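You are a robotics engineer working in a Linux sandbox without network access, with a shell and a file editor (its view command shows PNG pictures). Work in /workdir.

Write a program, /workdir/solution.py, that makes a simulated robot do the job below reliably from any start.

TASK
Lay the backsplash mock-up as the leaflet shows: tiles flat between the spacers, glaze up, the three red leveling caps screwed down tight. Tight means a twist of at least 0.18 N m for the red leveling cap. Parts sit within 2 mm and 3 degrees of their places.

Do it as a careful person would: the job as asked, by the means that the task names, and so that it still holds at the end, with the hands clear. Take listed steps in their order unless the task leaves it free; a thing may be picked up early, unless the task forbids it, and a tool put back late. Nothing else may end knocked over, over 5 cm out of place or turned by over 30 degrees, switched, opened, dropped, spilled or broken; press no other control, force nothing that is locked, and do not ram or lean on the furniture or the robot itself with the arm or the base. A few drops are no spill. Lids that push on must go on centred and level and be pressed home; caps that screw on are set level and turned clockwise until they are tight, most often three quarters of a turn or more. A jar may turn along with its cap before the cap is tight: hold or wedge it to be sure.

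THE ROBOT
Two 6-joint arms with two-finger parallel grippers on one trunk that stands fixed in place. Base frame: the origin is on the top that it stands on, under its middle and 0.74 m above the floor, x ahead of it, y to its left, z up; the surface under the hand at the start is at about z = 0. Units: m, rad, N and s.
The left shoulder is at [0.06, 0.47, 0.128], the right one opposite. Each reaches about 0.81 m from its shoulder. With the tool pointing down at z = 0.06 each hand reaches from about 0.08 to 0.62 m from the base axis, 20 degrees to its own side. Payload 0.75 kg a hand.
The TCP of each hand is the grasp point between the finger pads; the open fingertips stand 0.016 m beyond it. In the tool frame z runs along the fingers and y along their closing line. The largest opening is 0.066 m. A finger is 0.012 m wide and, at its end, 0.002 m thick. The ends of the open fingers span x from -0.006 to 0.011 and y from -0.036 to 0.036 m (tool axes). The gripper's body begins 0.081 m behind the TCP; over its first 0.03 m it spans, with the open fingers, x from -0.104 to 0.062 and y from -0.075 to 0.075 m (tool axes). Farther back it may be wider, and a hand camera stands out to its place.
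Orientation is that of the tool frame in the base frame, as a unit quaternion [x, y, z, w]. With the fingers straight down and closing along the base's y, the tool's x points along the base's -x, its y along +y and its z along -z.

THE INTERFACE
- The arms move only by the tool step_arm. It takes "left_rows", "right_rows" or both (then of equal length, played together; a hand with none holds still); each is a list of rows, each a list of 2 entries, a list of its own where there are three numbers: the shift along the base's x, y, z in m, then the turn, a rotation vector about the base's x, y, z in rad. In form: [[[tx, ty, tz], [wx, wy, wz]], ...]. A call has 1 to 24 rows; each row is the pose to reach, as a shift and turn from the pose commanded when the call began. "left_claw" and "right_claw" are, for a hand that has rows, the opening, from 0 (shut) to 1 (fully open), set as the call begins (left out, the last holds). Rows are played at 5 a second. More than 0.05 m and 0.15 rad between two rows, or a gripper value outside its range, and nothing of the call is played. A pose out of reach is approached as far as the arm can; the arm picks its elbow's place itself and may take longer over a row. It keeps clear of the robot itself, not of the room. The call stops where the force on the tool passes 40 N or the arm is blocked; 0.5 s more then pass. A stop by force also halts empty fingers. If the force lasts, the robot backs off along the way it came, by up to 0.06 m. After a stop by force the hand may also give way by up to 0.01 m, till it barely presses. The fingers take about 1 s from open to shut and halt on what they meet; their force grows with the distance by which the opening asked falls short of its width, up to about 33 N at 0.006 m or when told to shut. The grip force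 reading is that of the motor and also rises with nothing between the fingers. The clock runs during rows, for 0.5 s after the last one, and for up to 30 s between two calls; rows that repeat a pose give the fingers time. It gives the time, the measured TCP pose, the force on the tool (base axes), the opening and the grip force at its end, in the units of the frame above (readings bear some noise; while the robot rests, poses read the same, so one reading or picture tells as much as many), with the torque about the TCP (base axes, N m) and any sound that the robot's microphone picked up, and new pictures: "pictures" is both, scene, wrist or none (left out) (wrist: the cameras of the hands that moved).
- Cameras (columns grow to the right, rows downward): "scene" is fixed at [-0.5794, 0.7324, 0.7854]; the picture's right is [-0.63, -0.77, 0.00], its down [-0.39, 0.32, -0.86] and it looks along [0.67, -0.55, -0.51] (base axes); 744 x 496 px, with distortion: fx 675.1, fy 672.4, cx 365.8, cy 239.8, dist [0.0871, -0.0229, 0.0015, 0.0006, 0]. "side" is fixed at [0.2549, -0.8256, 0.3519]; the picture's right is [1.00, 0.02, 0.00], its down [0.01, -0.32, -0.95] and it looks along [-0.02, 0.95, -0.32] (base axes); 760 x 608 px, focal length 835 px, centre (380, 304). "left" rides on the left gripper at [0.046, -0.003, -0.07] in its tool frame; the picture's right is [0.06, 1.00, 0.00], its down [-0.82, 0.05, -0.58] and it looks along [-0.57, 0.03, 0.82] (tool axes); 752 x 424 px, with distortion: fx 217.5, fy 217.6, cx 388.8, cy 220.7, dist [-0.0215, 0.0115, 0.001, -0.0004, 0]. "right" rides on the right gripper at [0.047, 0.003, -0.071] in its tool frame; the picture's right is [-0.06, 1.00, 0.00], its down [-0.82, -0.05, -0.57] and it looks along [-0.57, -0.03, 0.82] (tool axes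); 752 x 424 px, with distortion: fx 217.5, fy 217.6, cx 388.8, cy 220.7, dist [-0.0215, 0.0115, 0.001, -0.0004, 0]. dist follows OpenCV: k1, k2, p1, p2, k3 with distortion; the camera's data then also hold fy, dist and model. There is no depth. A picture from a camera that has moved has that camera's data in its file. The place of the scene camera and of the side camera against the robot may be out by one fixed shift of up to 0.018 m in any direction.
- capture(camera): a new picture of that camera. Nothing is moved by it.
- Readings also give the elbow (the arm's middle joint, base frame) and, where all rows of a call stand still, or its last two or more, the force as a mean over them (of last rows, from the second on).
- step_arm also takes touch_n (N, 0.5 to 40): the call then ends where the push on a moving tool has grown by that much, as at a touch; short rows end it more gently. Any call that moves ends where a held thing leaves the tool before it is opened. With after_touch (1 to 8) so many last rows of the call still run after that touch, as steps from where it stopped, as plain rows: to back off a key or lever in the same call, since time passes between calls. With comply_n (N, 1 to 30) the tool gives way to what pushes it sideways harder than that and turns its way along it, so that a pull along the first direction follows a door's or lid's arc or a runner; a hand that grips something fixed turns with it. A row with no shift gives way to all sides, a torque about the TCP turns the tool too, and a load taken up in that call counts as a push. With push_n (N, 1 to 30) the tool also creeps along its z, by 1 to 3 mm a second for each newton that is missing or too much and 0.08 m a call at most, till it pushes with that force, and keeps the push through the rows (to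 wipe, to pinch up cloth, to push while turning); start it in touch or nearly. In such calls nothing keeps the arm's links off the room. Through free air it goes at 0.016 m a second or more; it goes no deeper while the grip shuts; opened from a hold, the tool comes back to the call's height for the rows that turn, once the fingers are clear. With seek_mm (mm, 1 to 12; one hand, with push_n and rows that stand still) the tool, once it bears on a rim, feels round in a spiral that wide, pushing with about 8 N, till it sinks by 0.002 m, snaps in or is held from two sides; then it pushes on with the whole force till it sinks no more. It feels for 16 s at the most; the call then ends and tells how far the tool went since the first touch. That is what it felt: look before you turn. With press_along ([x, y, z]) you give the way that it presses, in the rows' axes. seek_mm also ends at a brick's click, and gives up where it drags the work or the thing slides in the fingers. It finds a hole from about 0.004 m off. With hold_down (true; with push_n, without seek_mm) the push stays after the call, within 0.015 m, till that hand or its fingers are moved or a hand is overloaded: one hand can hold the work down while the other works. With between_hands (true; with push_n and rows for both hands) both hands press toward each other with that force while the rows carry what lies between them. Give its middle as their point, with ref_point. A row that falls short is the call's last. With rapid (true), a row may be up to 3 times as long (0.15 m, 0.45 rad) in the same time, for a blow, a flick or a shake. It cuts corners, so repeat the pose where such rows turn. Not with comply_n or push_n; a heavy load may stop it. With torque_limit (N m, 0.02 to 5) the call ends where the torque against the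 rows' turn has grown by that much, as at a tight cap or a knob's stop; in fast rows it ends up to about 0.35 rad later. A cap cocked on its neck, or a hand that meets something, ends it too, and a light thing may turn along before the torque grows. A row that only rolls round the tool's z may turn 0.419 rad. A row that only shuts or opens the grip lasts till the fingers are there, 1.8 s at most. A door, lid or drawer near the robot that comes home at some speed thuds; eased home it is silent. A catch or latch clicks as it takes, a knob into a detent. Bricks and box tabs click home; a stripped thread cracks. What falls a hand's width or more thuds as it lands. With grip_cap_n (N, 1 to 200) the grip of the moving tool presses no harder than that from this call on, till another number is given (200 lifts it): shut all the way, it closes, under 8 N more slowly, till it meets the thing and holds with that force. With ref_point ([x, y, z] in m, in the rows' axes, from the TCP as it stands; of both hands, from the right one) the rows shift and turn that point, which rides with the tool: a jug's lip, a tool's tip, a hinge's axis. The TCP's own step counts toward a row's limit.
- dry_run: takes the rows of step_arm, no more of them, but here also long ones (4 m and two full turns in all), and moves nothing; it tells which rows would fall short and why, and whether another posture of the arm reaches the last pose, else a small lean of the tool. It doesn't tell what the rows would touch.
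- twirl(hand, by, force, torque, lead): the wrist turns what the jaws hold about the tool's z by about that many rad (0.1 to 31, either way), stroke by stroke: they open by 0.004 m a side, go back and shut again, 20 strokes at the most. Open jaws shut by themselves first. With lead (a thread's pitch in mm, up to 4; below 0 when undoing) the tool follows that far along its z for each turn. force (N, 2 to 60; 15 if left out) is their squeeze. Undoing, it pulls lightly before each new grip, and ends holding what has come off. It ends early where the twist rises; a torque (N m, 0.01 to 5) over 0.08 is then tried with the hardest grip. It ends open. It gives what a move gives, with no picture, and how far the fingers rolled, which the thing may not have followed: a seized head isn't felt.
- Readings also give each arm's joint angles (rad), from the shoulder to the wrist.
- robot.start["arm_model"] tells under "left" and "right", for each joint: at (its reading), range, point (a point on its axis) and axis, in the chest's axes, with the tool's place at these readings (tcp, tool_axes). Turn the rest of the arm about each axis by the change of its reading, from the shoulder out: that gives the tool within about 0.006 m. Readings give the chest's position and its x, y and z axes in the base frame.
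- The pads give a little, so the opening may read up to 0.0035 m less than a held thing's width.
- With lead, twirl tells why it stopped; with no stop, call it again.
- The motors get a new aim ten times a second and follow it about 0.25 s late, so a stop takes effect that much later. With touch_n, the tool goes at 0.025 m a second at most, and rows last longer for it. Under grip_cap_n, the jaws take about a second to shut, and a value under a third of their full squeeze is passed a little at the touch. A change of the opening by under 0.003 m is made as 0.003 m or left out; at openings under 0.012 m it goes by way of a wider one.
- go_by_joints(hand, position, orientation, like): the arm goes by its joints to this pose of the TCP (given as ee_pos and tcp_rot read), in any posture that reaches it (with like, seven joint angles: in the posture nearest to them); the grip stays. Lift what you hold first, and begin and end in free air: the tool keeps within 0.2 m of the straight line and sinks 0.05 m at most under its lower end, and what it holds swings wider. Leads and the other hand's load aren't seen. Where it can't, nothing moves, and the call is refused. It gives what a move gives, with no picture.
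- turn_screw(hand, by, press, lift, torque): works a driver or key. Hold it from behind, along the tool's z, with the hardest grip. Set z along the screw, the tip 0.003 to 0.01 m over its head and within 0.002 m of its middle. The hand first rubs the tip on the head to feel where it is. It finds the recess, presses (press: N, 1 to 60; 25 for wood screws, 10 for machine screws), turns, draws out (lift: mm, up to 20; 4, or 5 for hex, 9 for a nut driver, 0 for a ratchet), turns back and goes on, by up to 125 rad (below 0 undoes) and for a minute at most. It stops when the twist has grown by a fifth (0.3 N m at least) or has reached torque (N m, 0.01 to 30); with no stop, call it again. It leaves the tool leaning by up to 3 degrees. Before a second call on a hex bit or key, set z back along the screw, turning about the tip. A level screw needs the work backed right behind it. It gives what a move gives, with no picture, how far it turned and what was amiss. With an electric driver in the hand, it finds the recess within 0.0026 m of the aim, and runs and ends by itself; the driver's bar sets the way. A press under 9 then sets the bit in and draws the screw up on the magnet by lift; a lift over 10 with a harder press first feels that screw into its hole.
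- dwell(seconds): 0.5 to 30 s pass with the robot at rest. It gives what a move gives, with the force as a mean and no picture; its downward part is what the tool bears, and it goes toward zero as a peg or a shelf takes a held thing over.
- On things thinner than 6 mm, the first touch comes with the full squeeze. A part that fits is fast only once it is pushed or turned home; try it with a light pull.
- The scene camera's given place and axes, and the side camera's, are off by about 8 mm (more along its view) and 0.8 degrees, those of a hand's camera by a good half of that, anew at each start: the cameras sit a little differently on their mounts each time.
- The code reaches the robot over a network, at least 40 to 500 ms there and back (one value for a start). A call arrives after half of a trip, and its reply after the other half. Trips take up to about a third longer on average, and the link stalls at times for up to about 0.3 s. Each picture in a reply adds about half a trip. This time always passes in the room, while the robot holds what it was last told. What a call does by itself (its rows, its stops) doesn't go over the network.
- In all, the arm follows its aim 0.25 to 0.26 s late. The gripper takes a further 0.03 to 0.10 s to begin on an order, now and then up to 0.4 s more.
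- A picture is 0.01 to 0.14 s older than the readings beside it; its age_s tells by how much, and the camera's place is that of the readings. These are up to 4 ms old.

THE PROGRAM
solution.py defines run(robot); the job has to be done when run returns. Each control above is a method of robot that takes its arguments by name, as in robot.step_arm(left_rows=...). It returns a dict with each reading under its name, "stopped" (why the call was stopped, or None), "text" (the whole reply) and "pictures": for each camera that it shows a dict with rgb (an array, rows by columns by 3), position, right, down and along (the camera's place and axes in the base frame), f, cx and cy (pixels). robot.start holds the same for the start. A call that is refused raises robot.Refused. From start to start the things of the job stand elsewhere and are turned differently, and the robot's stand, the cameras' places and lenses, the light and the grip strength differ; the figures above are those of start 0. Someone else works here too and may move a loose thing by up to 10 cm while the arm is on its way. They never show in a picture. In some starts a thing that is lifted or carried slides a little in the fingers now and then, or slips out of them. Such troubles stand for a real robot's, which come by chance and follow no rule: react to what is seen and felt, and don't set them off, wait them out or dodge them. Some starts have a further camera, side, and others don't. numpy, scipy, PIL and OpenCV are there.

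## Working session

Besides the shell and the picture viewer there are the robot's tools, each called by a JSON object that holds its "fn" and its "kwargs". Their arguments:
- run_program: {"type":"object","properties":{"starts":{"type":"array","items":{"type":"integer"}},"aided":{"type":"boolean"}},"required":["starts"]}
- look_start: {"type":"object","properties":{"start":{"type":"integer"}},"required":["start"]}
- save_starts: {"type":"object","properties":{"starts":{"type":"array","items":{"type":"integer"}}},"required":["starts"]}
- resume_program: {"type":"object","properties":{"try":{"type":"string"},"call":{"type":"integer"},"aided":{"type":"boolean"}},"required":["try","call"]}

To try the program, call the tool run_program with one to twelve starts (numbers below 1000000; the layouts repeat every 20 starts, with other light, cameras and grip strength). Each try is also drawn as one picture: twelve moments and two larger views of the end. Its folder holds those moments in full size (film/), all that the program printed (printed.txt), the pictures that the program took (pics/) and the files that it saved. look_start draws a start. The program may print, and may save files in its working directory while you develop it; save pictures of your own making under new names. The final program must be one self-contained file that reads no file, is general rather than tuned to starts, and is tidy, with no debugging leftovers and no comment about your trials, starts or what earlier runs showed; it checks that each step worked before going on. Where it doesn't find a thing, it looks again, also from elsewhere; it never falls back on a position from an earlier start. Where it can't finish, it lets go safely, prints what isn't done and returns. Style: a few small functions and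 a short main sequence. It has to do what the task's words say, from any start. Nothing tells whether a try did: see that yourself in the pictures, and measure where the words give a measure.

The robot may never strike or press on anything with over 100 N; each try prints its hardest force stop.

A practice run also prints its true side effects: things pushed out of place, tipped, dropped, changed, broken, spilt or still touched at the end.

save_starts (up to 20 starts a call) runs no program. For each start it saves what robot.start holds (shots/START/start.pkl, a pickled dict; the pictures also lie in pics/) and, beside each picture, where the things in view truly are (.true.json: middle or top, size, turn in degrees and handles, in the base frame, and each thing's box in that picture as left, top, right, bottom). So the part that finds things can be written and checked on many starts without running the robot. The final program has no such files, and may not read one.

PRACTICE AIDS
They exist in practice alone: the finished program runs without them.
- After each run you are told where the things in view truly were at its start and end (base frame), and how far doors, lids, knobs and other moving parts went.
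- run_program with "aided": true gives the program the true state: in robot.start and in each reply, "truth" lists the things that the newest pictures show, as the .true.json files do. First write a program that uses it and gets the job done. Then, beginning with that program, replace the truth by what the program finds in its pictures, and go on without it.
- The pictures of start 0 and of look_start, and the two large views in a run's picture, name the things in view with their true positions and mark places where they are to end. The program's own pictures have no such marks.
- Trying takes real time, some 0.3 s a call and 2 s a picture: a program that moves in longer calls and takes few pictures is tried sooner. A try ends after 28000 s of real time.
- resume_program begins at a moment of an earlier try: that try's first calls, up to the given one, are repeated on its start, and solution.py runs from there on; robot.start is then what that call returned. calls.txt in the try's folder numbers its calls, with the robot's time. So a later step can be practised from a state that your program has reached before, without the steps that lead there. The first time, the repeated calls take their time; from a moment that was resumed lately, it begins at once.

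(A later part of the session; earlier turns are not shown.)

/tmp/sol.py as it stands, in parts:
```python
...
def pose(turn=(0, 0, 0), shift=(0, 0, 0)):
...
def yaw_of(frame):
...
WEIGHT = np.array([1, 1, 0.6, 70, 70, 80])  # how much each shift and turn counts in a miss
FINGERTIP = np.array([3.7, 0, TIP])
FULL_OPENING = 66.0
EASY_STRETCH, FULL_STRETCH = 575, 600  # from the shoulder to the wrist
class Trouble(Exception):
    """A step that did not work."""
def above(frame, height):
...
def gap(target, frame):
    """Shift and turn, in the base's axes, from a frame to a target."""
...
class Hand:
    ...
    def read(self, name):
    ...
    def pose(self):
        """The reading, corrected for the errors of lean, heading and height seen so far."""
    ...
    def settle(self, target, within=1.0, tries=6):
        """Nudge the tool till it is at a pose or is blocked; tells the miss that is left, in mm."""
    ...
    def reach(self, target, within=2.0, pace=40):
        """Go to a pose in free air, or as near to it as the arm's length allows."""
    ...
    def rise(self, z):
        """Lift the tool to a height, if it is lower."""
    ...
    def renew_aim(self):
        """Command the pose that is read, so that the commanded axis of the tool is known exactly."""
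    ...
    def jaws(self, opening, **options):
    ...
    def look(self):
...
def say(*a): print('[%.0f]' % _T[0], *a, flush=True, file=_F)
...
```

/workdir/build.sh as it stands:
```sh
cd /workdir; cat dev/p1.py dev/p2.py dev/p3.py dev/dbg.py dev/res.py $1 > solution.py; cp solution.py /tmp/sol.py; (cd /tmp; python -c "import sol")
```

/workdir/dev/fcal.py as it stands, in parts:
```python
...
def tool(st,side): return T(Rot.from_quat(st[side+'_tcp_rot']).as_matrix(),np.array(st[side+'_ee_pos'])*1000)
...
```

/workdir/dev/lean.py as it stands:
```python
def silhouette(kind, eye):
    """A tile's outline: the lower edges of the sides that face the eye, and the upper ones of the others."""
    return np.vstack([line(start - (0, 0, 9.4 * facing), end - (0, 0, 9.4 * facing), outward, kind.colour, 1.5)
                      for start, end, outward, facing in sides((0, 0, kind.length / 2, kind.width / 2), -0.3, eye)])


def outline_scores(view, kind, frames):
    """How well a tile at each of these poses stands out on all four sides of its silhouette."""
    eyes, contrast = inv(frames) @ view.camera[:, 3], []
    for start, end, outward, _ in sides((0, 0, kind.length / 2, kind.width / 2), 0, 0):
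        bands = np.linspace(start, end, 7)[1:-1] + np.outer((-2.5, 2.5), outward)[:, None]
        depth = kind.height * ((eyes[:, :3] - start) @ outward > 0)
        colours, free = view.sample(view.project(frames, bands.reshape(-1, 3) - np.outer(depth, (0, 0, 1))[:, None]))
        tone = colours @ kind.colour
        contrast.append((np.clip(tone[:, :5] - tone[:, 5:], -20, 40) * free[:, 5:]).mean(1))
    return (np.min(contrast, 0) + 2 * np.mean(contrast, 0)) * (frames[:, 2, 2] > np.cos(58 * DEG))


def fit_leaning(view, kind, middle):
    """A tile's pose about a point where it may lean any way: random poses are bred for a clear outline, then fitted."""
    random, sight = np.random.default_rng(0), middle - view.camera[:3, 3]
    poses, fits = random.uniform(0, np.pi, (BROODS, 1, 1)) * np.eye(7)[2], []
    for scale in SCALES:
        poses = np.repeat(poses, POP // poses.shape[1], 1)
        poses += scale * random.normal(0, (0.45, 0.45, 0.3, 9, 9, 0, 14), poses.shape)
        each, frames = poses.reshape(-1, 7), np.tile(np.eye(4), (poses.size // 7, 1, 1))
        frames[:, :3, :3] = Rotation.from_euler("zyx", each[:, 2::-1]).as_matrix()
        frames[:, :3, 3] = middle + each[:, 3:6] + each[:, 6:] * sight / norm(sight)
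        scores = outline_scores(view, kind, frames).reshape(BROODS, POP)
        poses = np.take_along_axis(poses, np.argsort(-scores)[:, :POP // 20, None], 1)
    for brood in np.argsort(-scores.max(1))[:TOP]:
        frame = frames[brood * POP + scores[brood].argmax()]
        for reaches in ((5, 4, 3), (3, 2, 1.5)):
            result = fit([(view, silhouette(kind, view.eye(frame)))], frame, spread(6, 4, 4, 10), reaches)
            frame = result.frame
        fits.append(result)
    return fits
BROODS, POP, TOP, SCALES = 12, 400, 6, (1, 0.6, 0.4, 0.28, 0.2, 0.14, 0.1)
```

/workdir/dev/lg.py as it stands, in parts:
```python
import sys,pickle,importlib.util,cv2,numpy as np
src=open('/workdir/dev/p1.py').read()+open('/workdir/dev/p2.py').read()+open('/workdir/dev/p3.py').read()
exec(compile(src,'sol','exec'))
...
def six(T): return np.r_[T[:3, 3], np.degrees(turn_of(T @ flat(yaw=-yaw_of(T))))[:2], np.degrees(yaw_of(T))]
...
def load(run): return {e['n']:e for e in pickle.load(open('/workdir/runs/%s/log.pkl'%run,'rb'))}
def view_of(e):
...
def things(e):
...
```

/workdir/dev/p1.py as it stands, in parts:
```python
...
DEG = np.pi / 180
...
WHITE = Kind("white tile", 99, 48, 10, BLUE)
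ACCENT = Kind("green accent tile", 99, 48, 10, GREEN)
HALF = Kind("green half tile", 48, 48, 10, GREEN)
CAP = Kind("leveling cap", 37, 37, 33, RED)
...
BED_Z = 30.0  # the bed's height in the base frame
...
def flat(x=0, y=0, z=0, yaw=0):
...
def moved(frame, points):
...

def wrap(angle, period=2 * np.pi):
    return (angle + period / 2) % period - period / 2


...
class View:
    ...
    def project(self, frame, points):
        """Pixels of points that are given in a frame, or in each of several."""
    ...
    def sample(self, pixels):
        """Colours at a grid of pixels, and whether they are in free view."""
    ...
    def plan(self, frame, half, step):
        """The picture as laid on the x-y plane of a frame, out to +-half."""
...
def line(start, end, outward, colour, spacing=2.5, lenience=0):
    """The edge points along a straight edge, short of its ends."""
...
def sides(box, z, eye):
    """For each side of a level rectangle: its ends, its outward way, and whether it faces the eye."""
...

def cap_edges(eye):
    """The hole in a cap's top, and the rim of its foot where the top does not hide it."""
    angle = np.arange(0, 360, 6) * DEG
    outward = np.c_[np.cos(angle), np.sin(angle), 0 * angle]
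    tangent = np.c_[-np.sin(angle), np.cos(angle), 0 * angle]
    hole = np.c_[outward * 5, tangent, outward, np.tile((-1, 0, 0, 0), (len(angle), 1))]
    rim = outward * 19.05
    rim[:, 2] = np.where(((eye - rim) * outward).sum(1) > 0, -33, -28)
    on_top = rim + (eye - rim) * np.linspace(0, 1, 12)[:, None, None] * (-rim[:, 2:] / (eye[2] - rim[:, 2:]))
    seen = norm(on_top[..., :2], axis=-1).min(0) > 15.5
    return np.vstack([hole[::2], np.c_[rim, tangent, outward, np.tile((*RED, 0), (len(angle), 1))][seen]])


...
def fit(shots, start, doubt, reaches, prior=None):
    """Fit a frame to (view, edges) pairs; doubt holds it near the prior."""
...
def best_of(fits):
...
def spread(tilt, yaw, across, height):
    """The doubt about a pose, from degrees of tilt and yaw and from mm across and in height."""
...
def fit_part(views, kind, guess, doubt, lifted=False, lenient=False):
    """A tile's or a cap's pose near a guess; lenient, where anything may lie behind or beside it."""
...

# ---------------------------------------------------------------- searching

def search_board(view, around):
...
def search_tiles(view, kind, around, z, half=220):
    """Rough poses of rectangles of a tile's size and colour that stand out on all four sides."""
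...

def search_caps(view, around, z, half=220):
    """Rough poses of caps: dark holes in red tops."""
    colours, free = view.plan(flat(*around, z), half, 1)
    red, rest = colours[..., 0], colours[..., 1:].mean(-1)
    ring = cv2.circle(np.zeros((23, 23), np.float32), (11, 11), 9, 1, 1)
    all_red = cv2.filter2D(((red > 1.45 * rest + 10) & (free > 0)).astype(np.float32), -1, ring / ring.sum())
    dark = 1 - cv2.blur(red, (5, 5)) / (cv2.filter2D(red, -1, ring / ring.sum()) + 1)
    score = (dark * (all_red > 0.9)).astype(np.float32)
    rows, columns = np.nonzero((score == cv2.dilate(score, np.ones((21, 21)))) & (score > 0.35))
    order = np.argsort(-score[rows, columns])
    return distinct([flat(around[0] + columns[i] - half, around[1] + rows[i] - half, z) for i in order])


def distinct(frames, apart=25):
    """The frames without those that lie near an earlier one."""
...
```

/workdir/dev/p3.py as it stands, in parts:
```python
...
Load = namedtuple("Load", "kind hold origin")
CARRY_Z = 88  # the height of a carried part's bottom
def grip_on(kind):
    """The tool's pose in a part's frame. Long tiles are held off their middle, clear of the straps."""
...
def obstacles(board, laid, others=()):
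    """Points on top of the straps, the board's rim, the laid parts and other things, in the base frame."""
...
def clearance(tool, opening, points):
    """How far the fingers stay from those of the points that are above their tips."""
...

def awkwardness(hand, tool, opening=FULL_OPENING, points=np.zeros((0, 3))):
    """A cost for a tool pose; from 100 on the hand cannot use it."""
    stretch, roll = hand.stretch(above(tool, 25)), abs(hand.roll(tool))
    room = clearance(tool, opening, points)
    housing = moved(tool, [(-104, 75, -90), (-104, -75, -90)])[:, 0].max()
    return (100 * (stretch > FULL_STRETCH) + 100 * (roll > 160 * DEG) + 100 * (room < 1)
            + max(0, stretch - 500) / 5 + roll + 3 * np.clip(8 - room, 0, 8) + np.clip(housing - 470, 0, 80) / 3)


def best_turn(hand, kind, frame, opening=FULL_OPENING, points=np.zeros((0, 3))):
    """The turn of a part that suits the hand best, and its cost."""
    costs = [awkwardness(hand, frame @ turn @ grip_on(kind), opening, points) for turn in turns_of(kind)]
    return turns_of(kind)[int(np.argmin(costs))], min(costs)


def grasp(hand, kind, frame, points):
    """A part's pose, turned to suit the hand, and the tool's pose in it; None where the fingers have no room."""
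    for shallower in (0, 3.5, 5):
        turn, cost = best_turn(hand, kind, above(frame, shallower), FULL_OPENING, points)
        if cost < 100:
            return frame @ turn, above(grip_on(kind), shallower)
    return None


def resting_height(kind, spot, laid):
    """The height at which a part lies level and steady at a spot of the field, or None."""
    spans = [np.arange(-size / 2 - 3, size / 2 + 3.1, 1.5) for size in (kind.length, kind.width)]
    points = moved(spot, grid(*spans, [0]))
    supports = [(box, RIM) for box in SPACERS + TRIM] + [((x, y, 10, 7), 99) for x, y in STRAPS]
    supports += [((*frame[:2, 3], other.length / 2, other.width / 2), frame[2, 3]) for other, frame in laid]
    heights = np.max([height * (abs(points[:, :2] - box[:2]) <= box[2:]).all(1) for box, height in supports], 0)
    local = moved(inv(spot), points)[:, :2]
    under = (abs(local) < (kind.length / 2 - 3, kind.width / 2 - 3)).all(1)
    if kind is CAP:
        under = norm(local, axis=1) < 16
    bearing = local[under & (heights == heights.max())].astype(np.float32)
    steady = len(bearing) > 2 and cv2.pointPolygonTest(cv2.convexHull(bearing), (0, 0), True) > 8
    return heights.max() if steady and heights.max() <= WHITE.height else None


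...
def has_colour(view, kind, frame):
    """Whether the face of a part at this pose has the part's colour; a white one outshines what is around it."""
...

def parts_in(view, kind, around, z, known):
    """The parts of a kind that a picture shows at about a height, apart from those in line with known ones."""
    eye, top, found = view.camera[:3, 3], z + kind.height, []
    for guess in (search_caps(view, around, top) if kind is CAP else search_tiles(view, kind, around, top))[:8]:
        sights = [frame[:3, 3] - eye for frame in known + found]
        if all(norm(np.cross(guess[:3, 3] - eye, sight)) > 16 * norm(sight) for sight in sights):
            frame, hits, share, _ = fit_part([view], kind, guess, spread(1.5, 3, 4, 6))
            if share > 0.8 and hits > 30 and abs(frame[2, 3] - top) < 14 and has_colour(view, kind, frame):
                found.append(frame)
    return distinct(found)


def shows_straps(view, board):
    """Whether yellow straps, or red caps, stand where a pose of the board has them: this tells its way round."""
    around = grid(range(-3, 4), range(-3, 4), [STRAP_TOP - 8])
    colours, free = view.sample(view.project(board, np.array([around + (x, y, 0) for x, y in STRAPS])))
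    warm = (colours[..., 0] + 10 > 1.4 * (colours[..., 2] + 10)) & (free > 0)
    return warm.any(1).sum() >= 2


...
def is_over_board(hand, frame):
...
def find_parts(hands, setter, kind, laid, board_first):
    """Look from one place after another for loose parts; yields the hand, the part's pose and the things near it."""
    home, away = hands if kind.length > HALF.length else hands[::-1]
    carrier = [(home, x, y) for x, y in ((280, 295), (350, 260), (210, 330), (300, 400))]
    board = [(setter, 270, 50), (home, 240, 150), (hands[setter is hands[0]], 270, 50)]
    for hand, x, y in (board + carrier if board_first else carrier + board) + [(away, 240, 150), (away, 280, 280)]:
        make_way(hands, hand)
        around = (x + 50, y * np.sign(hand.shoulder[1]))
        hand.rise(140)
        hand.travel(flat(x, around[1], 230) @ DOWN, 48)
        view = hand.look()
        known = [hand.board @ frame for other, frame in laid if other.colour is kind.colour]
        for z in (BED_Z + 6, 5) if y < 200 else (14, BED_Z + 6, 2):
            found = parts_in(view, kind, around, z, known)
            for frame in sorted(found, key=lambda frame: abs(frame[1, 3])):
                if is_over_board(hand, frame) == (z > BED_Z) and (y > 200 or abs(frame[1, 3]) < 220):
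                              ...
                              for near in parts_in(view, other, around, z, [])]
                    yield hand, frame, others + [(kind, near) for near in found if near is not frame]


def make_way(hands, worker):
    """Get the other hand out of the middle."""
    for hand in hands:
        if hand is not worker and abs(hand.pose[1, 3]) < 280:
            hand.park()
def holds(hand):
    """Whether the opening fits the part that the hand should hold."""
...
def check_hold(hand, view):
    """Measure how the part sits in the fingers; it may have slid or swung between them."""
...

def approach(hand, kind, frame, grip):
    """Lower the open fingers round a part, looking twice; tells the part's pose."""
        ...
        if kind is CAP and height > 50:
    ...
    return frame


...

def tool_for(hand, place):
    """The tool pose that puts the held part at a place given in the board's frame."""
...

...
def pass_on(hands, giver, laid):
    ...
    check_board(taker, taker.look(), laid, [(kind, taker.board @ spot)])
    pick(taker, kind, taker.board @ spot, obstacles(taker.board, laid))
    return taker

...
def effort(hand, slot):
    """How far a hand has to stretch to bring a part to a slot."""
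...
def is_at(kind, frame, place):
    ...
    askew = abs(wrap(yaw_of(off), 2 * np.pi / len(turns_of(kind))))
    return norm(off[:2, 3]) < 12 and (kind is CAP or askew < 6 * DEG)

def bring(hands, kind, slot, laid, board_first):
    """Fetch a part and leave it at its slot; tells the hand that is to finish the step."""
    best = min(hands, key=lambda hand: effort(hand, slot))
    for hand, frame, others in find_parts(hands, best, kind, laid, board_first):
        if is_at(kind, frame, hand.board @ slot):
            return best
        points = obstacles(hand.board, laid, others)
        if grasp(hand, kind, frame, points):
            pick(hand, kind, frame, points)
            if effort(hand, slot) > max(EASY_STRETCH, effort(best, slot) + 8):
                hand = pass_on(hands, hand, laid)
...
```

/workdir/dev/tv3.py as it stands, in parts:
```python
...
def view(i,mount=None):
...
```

View /tmp/m.png

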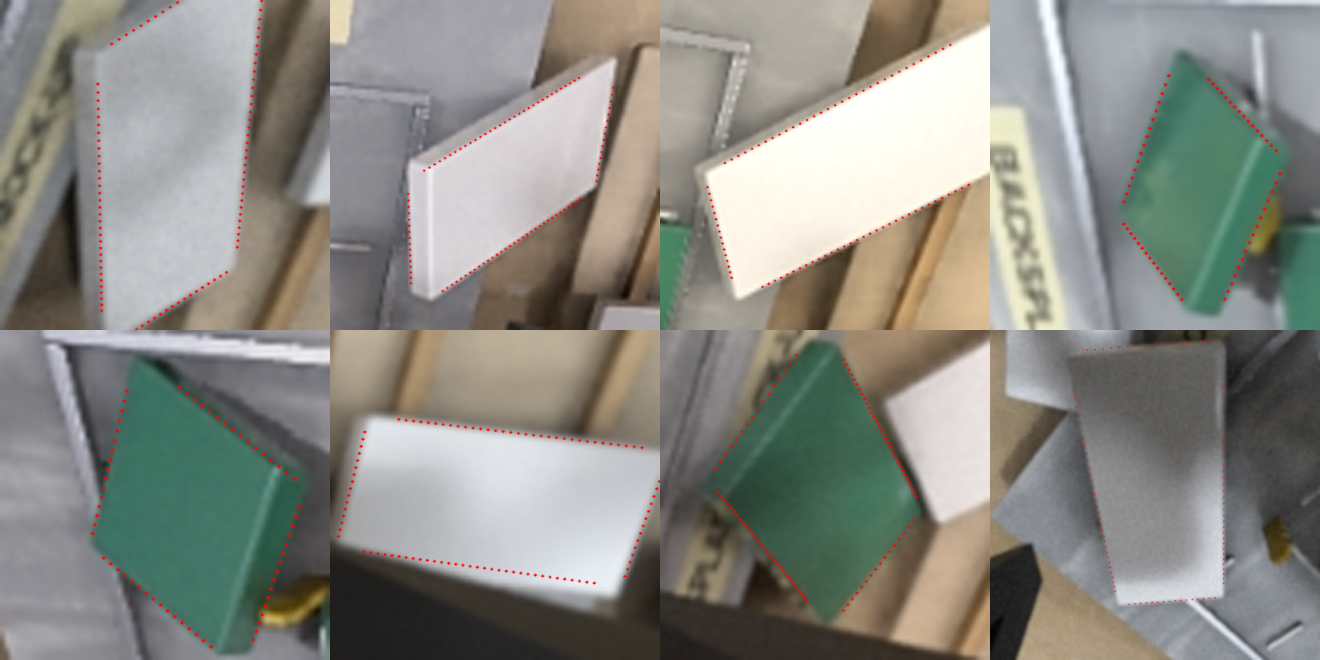

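```bash
cd /workdir && python - <<'E'
s=open('dev/p1.py').read()
s=s.replace('''def cap_edges(eye):''','''def silhouette(kind, eye):
    """A tile's outline: the lower edges of the sides that face the eye, and the upper ones of the others."""
    return np.vstack([line(start - (0, 0, 9.4 * facing), end - (0, 0, 9.4 * facing), outward, kind.colour, 1.5)
                      for start, end, outward, facing in sides((0, 0, kind.length / 2, kind.width / 2), -0.3, eye)])


def cap_edges(eye):''')
s=s.replace('''# ---------------------------------------------------------------- searching
''','''def outline_scores(view, kind, frames):
    """How well a tile at each of many poses stands out on all four sides."""
    eyes, contrast = inv(frames) @ view.camera[:, 3], []
    for start, end, outward, _ in sides((0, 0, kind.length / 2, kind.width / 2), 0, 0):
        bands = (np.linspace(start, end, 7)[1:-1] + np.outer((-2.5, 2.5), outward)[:, None]).reshape(-1, 3)
        facing = (eyes[:, :3] - start) @ outward > 0
        colours, free = view.sample(view.project(frames, bands - np.outer(facing, (0, 0, kind.height))[:, None]))
        tone = colours @ kind.colour
        contrast.append((np.clip(tone[:, :5] - tone[:, 5:], -20, 40) * free[:, 5:]).mean(1))
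    return (np.min(contrast, 0) + 2 * np.mean(contrast, 0)) * (frames[:, 2, 2] > np.cos(58 * DEG))


def fit_leaning(view, kind, middle, broods=12, size=400):
    """The pose of a tile that may lean any way about a point: random poses are bred for a clear outline."""
    random, sight = np.random.default_rng(0), middle - view.camera[:3, 3]
    genes, fits = np.linspace(0, np.pi, broods)[:, None, None] * np.eye(7)[0], []
    for scale in (1, 0.6, 0.4, 0.28, 0.2, 0.14, 0.1):
        genes = np.repeat(genes, size // genes.shape[1], 1)
        genes += scale * random.normal(0, (0.3, 0.45, 0.45, 9, 9, 0, 14), genes.shape)
        angles, shifts, depths = np.split(genes.reshape(-1, 7), (3, 6), 1)
        frames = np.tile(np.eye(4), (broods * size, 1, 1))
        frames[:, :3, :3] = Rotation.from_euler("zyx", angles).as_matrix()
        frames[:, :3, 3] = middle + shifts + depths * sight / norm(sight)
        scores = outline_scores(view, kind, frames).reshape(broods, size)
        genes = np.take_along_axis(genes, np.argsort(-scores)[:, :20, None], 1)
    for brood in np.argsort(-scores.max(1))[:6]:
        frame = frames[brood * size + scores[brood].argmax()]
        fits.append(fit([(view, silhouette(kind, view.eye(frame)))], frame, spread(6, 4, 4, 10), (5, 3, 2, 1.5)))
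    return best_of(fits)


# ---------------------------------------------------------------- searching
''')
s=s.replace('''def search_caps(''','''def search_patches(view, kind, around, half=220, step=4):
    """Points, at the bed's height, of patches that have more of a tile's colour than what is around them."""
    colours, free = view.plan(flat(*around, BED_Z), half, step)
    tone = (colours @ kind.colour).astype(np.float32)
    score = (cv2.blur(tone, (7, 7)) - cv2.blur(tone * free, (25, 25)) / (cv2.blur(free, (25, 25)) + 0.01)) * free
    rows, columns = np.nonzero((score == cv2.dilate(score, np.ones((11, 11)))) & (score > 8))
    order = np.argsort(-score[rows, columns])
    return [np.r_[np.add(around, (columns[i] * step - half, rows[i] * step - half)), BED_Z] for i in order]


def search_caps(''')
s=s.replace('''def wrap(angle''','''def leans(frame):
    return frame[2, 2] < np.cos(14 * DEG)


def wrap(angle''')
open('dev/p1.py','w').write(s)

s=open('dev/p3.py').read()
old=s[s.index('def parts_in('):s.index('def shows_straps')]
print(old)
new='''def in_line(view, point, frames):
    """Whether the line of sight to a point passes close to one of the frames."""
    eye = view.camera[:3, 3]
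    return any(norm(np.cross(point - eye, frame[:3, 3] - eye)) < 16 * norm(frame[:3, 3] - eye) for frame in frames)


def parts_in(view, kind, around, z, known):
    """The parts of a kind that a picture shows at about a height, apart from those in line with known ones."""
    top, found = z + kind.height, []
    for guess in (search_caps(view, around, top) if kind is CAP else search_tiles(view, kind, around, top))[:8]:
        if not in_line(view, guess[:3, 3], known + found):
            frame, hits, share, _ = fit_part([view], kind, guess, spread(1.5, 3, 4, 6))
            if share > 0.8 and hits > 30 and abs(frame[2, 3] - top) < 14 and has_colour(view, kind, frame):
                found.append(frame)
    return distinct(found)


def leaning_tiles_in(view, kind, around, known):
    """The tiles of a kind that a picture shows at any slant, apart from those in line with known ones."""
    found = []
    for point in search_patches(view, kind, around)[:10]:
        frame, hits, share, _ = fit_leaning(view, kind, point)
        clear = share > 0.8 and hits > kind.length + kind.width / 2 and -15 < frame[2, 3] < 70
        if clear and not in_line(view, frame[:3, 3], known + found) and has_colour(view, kind, frame):
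            found.append(frame)
    return found


'''
s=s.replace(old,new)
open('dev/p3.py','w').write(s)
E
cat > dev/lean_s.py <<'E'
exec(open('/workdir/dev/lg.py').read())
import glob,os,time
from multiprocessing import Pool
cv2.setNumThreads(1)
def kind_of(x): return WHITE if 'white' in x['name'] else ACCENT if 'accent' in x['name'] else HALF
def one(r):
    L=load(os.path.basename(r)); out=[]; seen=set()
    for e in L.values():
        if not (200<e['pose'][2,3]<260 and e['opening']>60) or (e['fits'] and e['fits'][0][0]=='board'): continue
        T=[x for x in things(e) if x['name'].endswith('tile') and 'black' not in x['name']]
        key=(e['side'],tuple(np.round(e['pose'][:2,3]/30)),tuple(sorted((x['name'],x['tilt']) for x in T if x['tilt']>=12)))
        if key in seen or not key[2]: continue
        seen.add(key); v=view_of(e); around=e['pose'][:2,3]+(50,0)
        for k in {kind_of(x).name:kind_of(x) for x in T if 12<=x['tilt']<90}.values():
            known=[flat(*np.array(x['centre'])*1000) for x in T if kind_of(x).colour is k.colour and x['tilt']<1 and abs(x['centre'][2]-.035)<.001]
            t=time.time(); F=leaning_tiles_in(v,k,around,known); t=time.time()-t
            eye=v.camera[:3,3]; m=[]
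            for f in F:
                s=(f[:3,3]-eye)/norm(f[:3,3]-eye)
                d=[norm(np.cross(np.array(x['centre'])*1000+(0,0,5)-eye,s)) if kind_of(x) is k else 999 for x in T]
                x=T[int(np.argmin(d))]
                m.append((x,f) if min(d)<18 else (None,f))
            for x in T:
                if kind_of(x) is k and 12<=x['tilt']<90:
                    g=[f for y,f in m if y is x]
                    out.append(((r[-4:],k.name[-11:-5],tuple(np.round(np.array(x['centre'])*100).astype(int).tolist()),x['tilt']),(int(np.degrees(np.arccos(g[0][2,2]))),int(norm(moved(g[0],(0,0,-5))-np.array(x['centre'])*1000))) if g else None))
            for y,f in m:
                if y is None: out.append((('FALSE',r[-4:],e['n'],k.name),six(f).round().tolist()))
    return out
with Pool(2) as p: R=sum(p.map(one,sorted(glob.glob('/workdir/runs/%s*'%sys.argv[1]))),[])
G={}
for k,v in R: G.setdefault(k,[]).append(v)
for k,v in G.items(): print(k,len(v),[x for x in v if x])
E
time python dev/lean_s.py 043
```

```text
def parts_in(view, kind, around, z, known):
    """The parts of a kind that a picture shows at about a height, apart from those in line with known ones."""
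    eye, top, found = view.camera[:3, 3], z + kind.height, []
    for guess in (search_caps(view, around, top) if kind is CAP else search_tiles(view, kind, around, top))[:8]:
        sights = [frame[:3, 3] - eye for frame in known + found]
        if all(norm(np.cross(guess[:3, 3] - eye, sight)) > 16 * norm(sight) for sight in sights):
            frame, hits, share, _ = fit_part([view], kind, guess, spread(1.5, 3, 4, 6))
            if share > 0.8 and hits > 30 and abs(frame[2, 3] - top) < 14 and has_colour(view, kind, frame):
                found.append(frame)
    return distinct(found)



('1040', 'white', (30, 20, 2), 17) 5 [(11, 30), (14, 9), (20, 6), (15, 9)]
('FALSE', '1040', 13, 'white tile') 1 [[532.0, -166.0, 16.0, -10.0, 24.0, 81.0]]
('1040', 'n half', (30, -15, 3), 25) 5 [(25, 10), (30, 9), (29, 4)]
('1040', 'white', (26, 16, 3), 13) 1 [(12, 25)]
('1041', 'white', (32, 17, 3), 14) 8 [(10, 16), (14, 11), (15, 37), (20, 6), (13, 23), (15, 8), (11, 26), (22, 7)]
('1041', 'accent', (37, 21, 3), 15) 4 [(16, 5)]
('1042', 'white', (28, 17, 2), 12) 2 [(14, 10), (12, 4)]
('1042', 'n half', (40, -14, 2), 50) 9 [(49, 21), (46, 32)]
('1045', 'white', (29, 14, 3), 17) 15 [(21, 30), (20, 4), (18, 20), (16, 4), (19, 21), (19, 36), (19, 7), (8, 6)]
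('1046', 'white', (28, 13, 4), 39) 9 [(38, 13), (37, 30), (38, 11)]
('FALSE', '1046', 13, 'white tile') 1 [[540.0, -122.0, 29.0, -3.0, 22.0, 85.0]]
('1046', 'n half', (29, -7, 5), 47) 4 [(44, 25), (48, 11)]
('1046', 'white', (27, 14, 3), 29) 10 [(23, 6), (25, 24), (27, 9), (27, 3)]
('1046', 'n half', (28, -8, 5), 29) 10 [(20, 9), (33, 9), (23, 22)]
('FALSE', '1046', 107, 'white tile') 1 [[622.0, -110.0, 21.0, -14.0, 60.0, 29.0]]
('1047', 'white', (27, 19, 2), 16) 13 [(17, 9), (14, 6), (14, 4), (16, 11), (17, 9), (11, 6), (13, 4), (16, 14), (16, 3), (15, 7), (15, 8)]
('1047', 'accent', (31, 12, 3), 27) 9 [(23, 29), (26, 8), (26, 9), (21, 6), (26, 4)]
('FALSE', '1047', 61, 'white tile') 1 [[216.0, 97.0, 3.0, -30.0, 11.0, 174.0]]
('1048', 'white', (32, 23, 3), 14) 4 [(58, 26), (17, 3)]
('FALSE', '1048', 42, 'white tile') 1 [[411.0, -43.0, 19.0, -11.0, 25.0, 1.0]]
('1049', 'white', (36, 13, 4), 14) 3 [(18, 14), (14, 5)]
('FALSE', '1049', 115, 'white tile') 1 [[407.0, 52.0, -10.0, 37.0, -22.0, 108.0]]
('1049', 'white', (30, 16, 4), 25) 9 [(24, 10), (32, 3), (24, 18), (22, 4), (26, 4)]
('1050', 'n half', (27, -3, 5), 50) 9 [(46, 30), (51, 8)]
('FALSE', '1050', 90, 'green half tile') 1 [[632.0, -124.0, 5.0, 2.0, 30.0, 102.0]]
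('FALSE', '1050', 96, 'green half tile') 1 [[329.0, -0.0, -0.0, -9.0, 10.0, 177.0]]
('1051', 'accent', (34, 16, 4), 18) 9 [(19, 4), (18, 6), (16, 37), (19, 6), (14, 6)]
real	3m35.326s
user	4m42.331s
sys	0m0.866s
```

```bash
cd /workdir && python - <<'E'
s=open('dev/p3.py').read()
old=s[s.index('def approach(hand'):s.index('def tool_for(')]
new='''def look_at_part(hand, kind, frame, grip, height):
    """The fit of a part, seen from a height over its grip. A tile that fits the guess badly may be leaning."""
    far = height > 50
    hand.reach(frame @ above(grip, height), 4 if far else 2)
    if kind is CAP and far:
        hand.renew_aim()
    view = hand.look()
    best = fit_part([view], kind, frame, spread(2, 2, 6, 4) if far else spread(1.5, 1.5, 2, 2))
    if best.share < 0.85 and far and kind is not CAP:
        leaning = fit_leaning(view, kind, frame[:3, 3])
        say('leaning', six(leaning.frame), leaning.hits, leaning.share, 'plain', best.hits, best.share)
        return leaning if leaning.hits > 1.15 * best.hits else best
    return best


def close_on(hand, kind, frame, grip):
    """Lower the fingers and shut them if they get down beside the part; tells whether they hold it, and it alone."""
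    hand.settle(frame @ above(grip, 10), 2)
    hand.settle(frame @ grip)
    hold = inv(hand.pose) @ frame
    tips = moved(inv(hold), FINGERTIP)
    say('miss', tips - moved(grip_on(kind), FINGERTIP))
    if tips[2] < moved(grip_on(kind), FINGERTIP)[2] + 5.5 and norm((tips - moved(grip, FINGERTIP))[:2]) < 5:
        hold[1, 3] = 0
        hand.load = Load(kind, hold, frame)
        hand.jaws(0)
        say('shut', hand.opening)
    return holds(hand)


def lift(hand):
    """Raise the gripped part a little, check it, and bring it level at the carrying height."""
    hand.rise(hand.pose[2, 3] + 14)
    check_hold(hand, hand.look())
    kind, hold, origin = hand.load
    hand.rise(CARRY_Z + kind.height + hold[2, 3])
    if hand.state["stopped"] or not holds(hand):
        raise Trouble(f"the {kind.name} does not come up with the hand")
    if leans(origin):
        hand.reach(flat(*origin[:2, 3], CARRY_Z + kind.height, yaw_of(origin)) @ inv(hold), 6)


def pick(hand, kind, frame, points, met):
    """Take a part off its place; tells whether that worked. Points at which the fingers meet something go into met."""
    for _ in range(7):
        choice = grasp(hand, kind, frame, np.vstack([points, *met]))
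        if not choice:
            break
        guess, grip = choice
        say('pick', hand.side, kind.name, grip[2, 3] - grip_on(kind)[2, 3])
        frame, _, share, _ = look_at_part(hand, kind, guess, grip, 95 if leans(guess) else 70)
        if share > 0.6 and norm(gap(frame, guess) * WEIGHT) < 20:
            frame, _, share, _ = look_at_part(hand, kind, frame, grip, 22)
            if share > 0.6 and close_on(hand, kind, frame, grip):
                lift(hand)
                return True
            met.append(moved(hand.pose, FINGERTIP + np.outer((-0.5, 0.5), (0, FULL_OPENING, 0))))
            hand.load = None
            hand.jaws(FULL_OPENING)
            hand.reach(frame @ above(grip, 70), 8)
        if share < 0.6:
            break
    hand.rise(130)
    return False


'''
s=s.replace(old,new)
s=s.replace('''    pick(taker, kind, taker.board @ spot, obstacles(taker.board, laid))
''','''    if not pick(taker, kind, taker.board @ spot, obstacles(taker.board, laid), []):
        raise Trouble(f"the {kind.name} cannot be taken over")
''')
s=s.replace('''        points = obstacles(hand.board, laid, others)
        if grasp(hand, kind, frame, points):
            pick(hand, kind, frame, points)
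''','''        if pick(hand, kind, frame, obstacles(hand.board, laid, others), met):
''')
s=s.replace('''    best = min(hands, key=lambda hand: effort(hand, slot))
    for hand, frame''','''    best, met = min(hands, key=lambda hand: effort(hand, slot)), []
    for hand, frame''')
s=s.replace('''    return norm(off[:2, 3]) < 12 and (kind is CAP or askew < 6 * DEG)''','''    return norm(off[:2, 3]) < 12 and (kind is CAP or askew < 6 * DEG) and not leans(off)''')
s=s.replace('''                    yield hand, frame, others + [(kind, near) for near in found if near is not frame]
''','''                    yield hand, frame, others + [(kind, near) for near in found if near is not frame]
        for frame in leaning_tiles_in(view, kind, around, known) if kind is not CAP else []:
            lowest = BED_Z - 8 if is_over_board(hand, frame) else -15
            say('leaning found', six(frame))
            if frame[2, 3] > lowest and frame[0, 3] < 480 and (y > 200 or abs(frame[1, 3]) < 220):
                yield hand, frame, []
''')
s=s.replace("hits > kind.length + kind.width / 2 and -15 < frame[2, 3] < 70","hits > kind.length + kind.width / 2 and frame[2, 3] < 70")
old=s[s.index('def awkwardness('):s.index('def best_turn(')]
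print(old)
new='''def awkwardness(hand, tool, opening=FULL_OPENING, points=np.zeros((0, 3))):
    """A cost for a tool pose; from 100 on the hand cannot use it."""
    stretch, roll = hand.stretch(above(tool, 25)), abs(hand.roll(tool))
    room = clearance(tool, opening, points)
    farthest = moved(tool, [(-104, 75, -90), (-104, -75, -90)])[:, 0].max()
    lowest = moved(tool, [(-104, 0, -81), (62, 0, -81), (0, 75, -81), (0, -75, -81)])[:, 2].min()
    return (100 * (stretch > FULL_STRETCH or roll > 160 * DEG or room < 1 or lowest < 25)
            + max(0, stretch - 500) / 5 + roll + 3 * np.clip(8 - room, 0, 8) + np.clip(farthest - 470, 0, 80) / 3
            + max(0, 70 - lowest) / 2 + 40 * abs(tool[2, 1]))


'''
s=s.replace(old,new)
old=s[s.index('def grasp('):s.index('def resting_height(')]
new='''def grasp(hand, kind, frame, points):
    """A part's pose, turned to suit the hand, and the tool's pose in it; None where the fingers have no room.

    Across a slope the tool keeps uphill, so that the lower finger stays off the ground.
    """
    for shallower in (0, 3.5, 5):
        turn, cost = best_turn(hand, kind, above(frame, shallower), FULL_OPENING, points)
        if cost < 100:
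            uphill = np.clip(14 * (frame @ turn)[2, 1], -5.5, 5.5) * leans(frame)
            return frame @ turn, flat(0, uphill, shallower) @ grip_on(kind)
    return None


'''
s=s.replace(old,new)
open('dev/p3.py','w').write(s)
E
sh build.sh dev/droptest.py; grep -n "best_turn(" dev/p3.py | cut -c1-150
```

```text
def awkwardness(hand, tool, opening=FULL_OPENING, points=np.zeros((0, 3))):
    """A cost for a tool pose; from 100 on the hand cannot use it."""
    stretch, roll = hand.stretch(above(tool, 25)), abs(hand.roll(tool))
    room = clearance(tool, opening, points)
    housing = moved(tool, [(-104, 75, -90), (-104, -75, -90)])[:, 0].max()
    return (100 * (stretch > FULL_STRETCH) + 100 * (roll > 160 * DEG) + 100 * (room < 1)
            + max(0, stretch - 500) / 5 + roll + 3 * np.clip(8 - room, 0, 8) + np.clip(housing - 470, 0, 80) / 3)



56:def best_turn(hand, kind, frame, opening=FULL_OPENING, points=np.zeros((0, 3))):
68:        turn, cost = best_turn(hand, kind, above(frame, shallower), FULL_OPENING, points)
99:            cost = max(best_turn(hand, kind, hand.board @ spot, FULL_OPENING + 6, tops)[1]
369:    place = spot @ best_turn(giver, kind, giver.board @ spot, FULL_OPENING, obstacles(giver.board, laid))[0]
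374:    turn = best_turn(taker, kind, taker.board @ spot, FULL_OPENING, obstacles(taker.board, laid))[0]
437:    turn = best_turn(hand, kind, hand.board @ slot, 56, obstacles(hand.board, []))[0]
523:    turn = best_turn(hand, kind, hand.board @ slot, 56, obstacles(hand.board, []))[0]
```

```bash
cd /workdir && ls && cat build.sh && cat final.py && wc -l dev/p1.py dev/p2.py dev/p3.py final_040.py solution.py
```

```text
build.sh
dev
final.py
final_030.py
final_040.py
pics
runs
shots
solution.py
start0
tab.py
tab.txt
cd /workdir; cat dev/p1.py dev/p2.py dev/p3.py dev/dbg.py dev/res.py $1 > solution.py; cp solution.py /tmp/sol.py; (cd /tmp; python -c "import sol")
import re
src=''.join(open('/workdir/dev/p%d.py'%i).read() for i in (1,2,3))
src=''.join(l for l in src.splitlines(True) if not re.match(r'\s*(say|truth_on_board)\(',l))
assert 'say(' not in src and 'six(' not in src and 'truth' not in src
compile(src,'solution.py','exec')
open('/workdir/solution.py','w').write(src)
print(len(src.splitlines()),'lines; longest',max(map(len,src.splitlines())))
   454 dev/p1.py
   254 dev/p2.py
   727 dev/p3.py
  1299 final_040.py
  1553 solution.py
  4287 total
```

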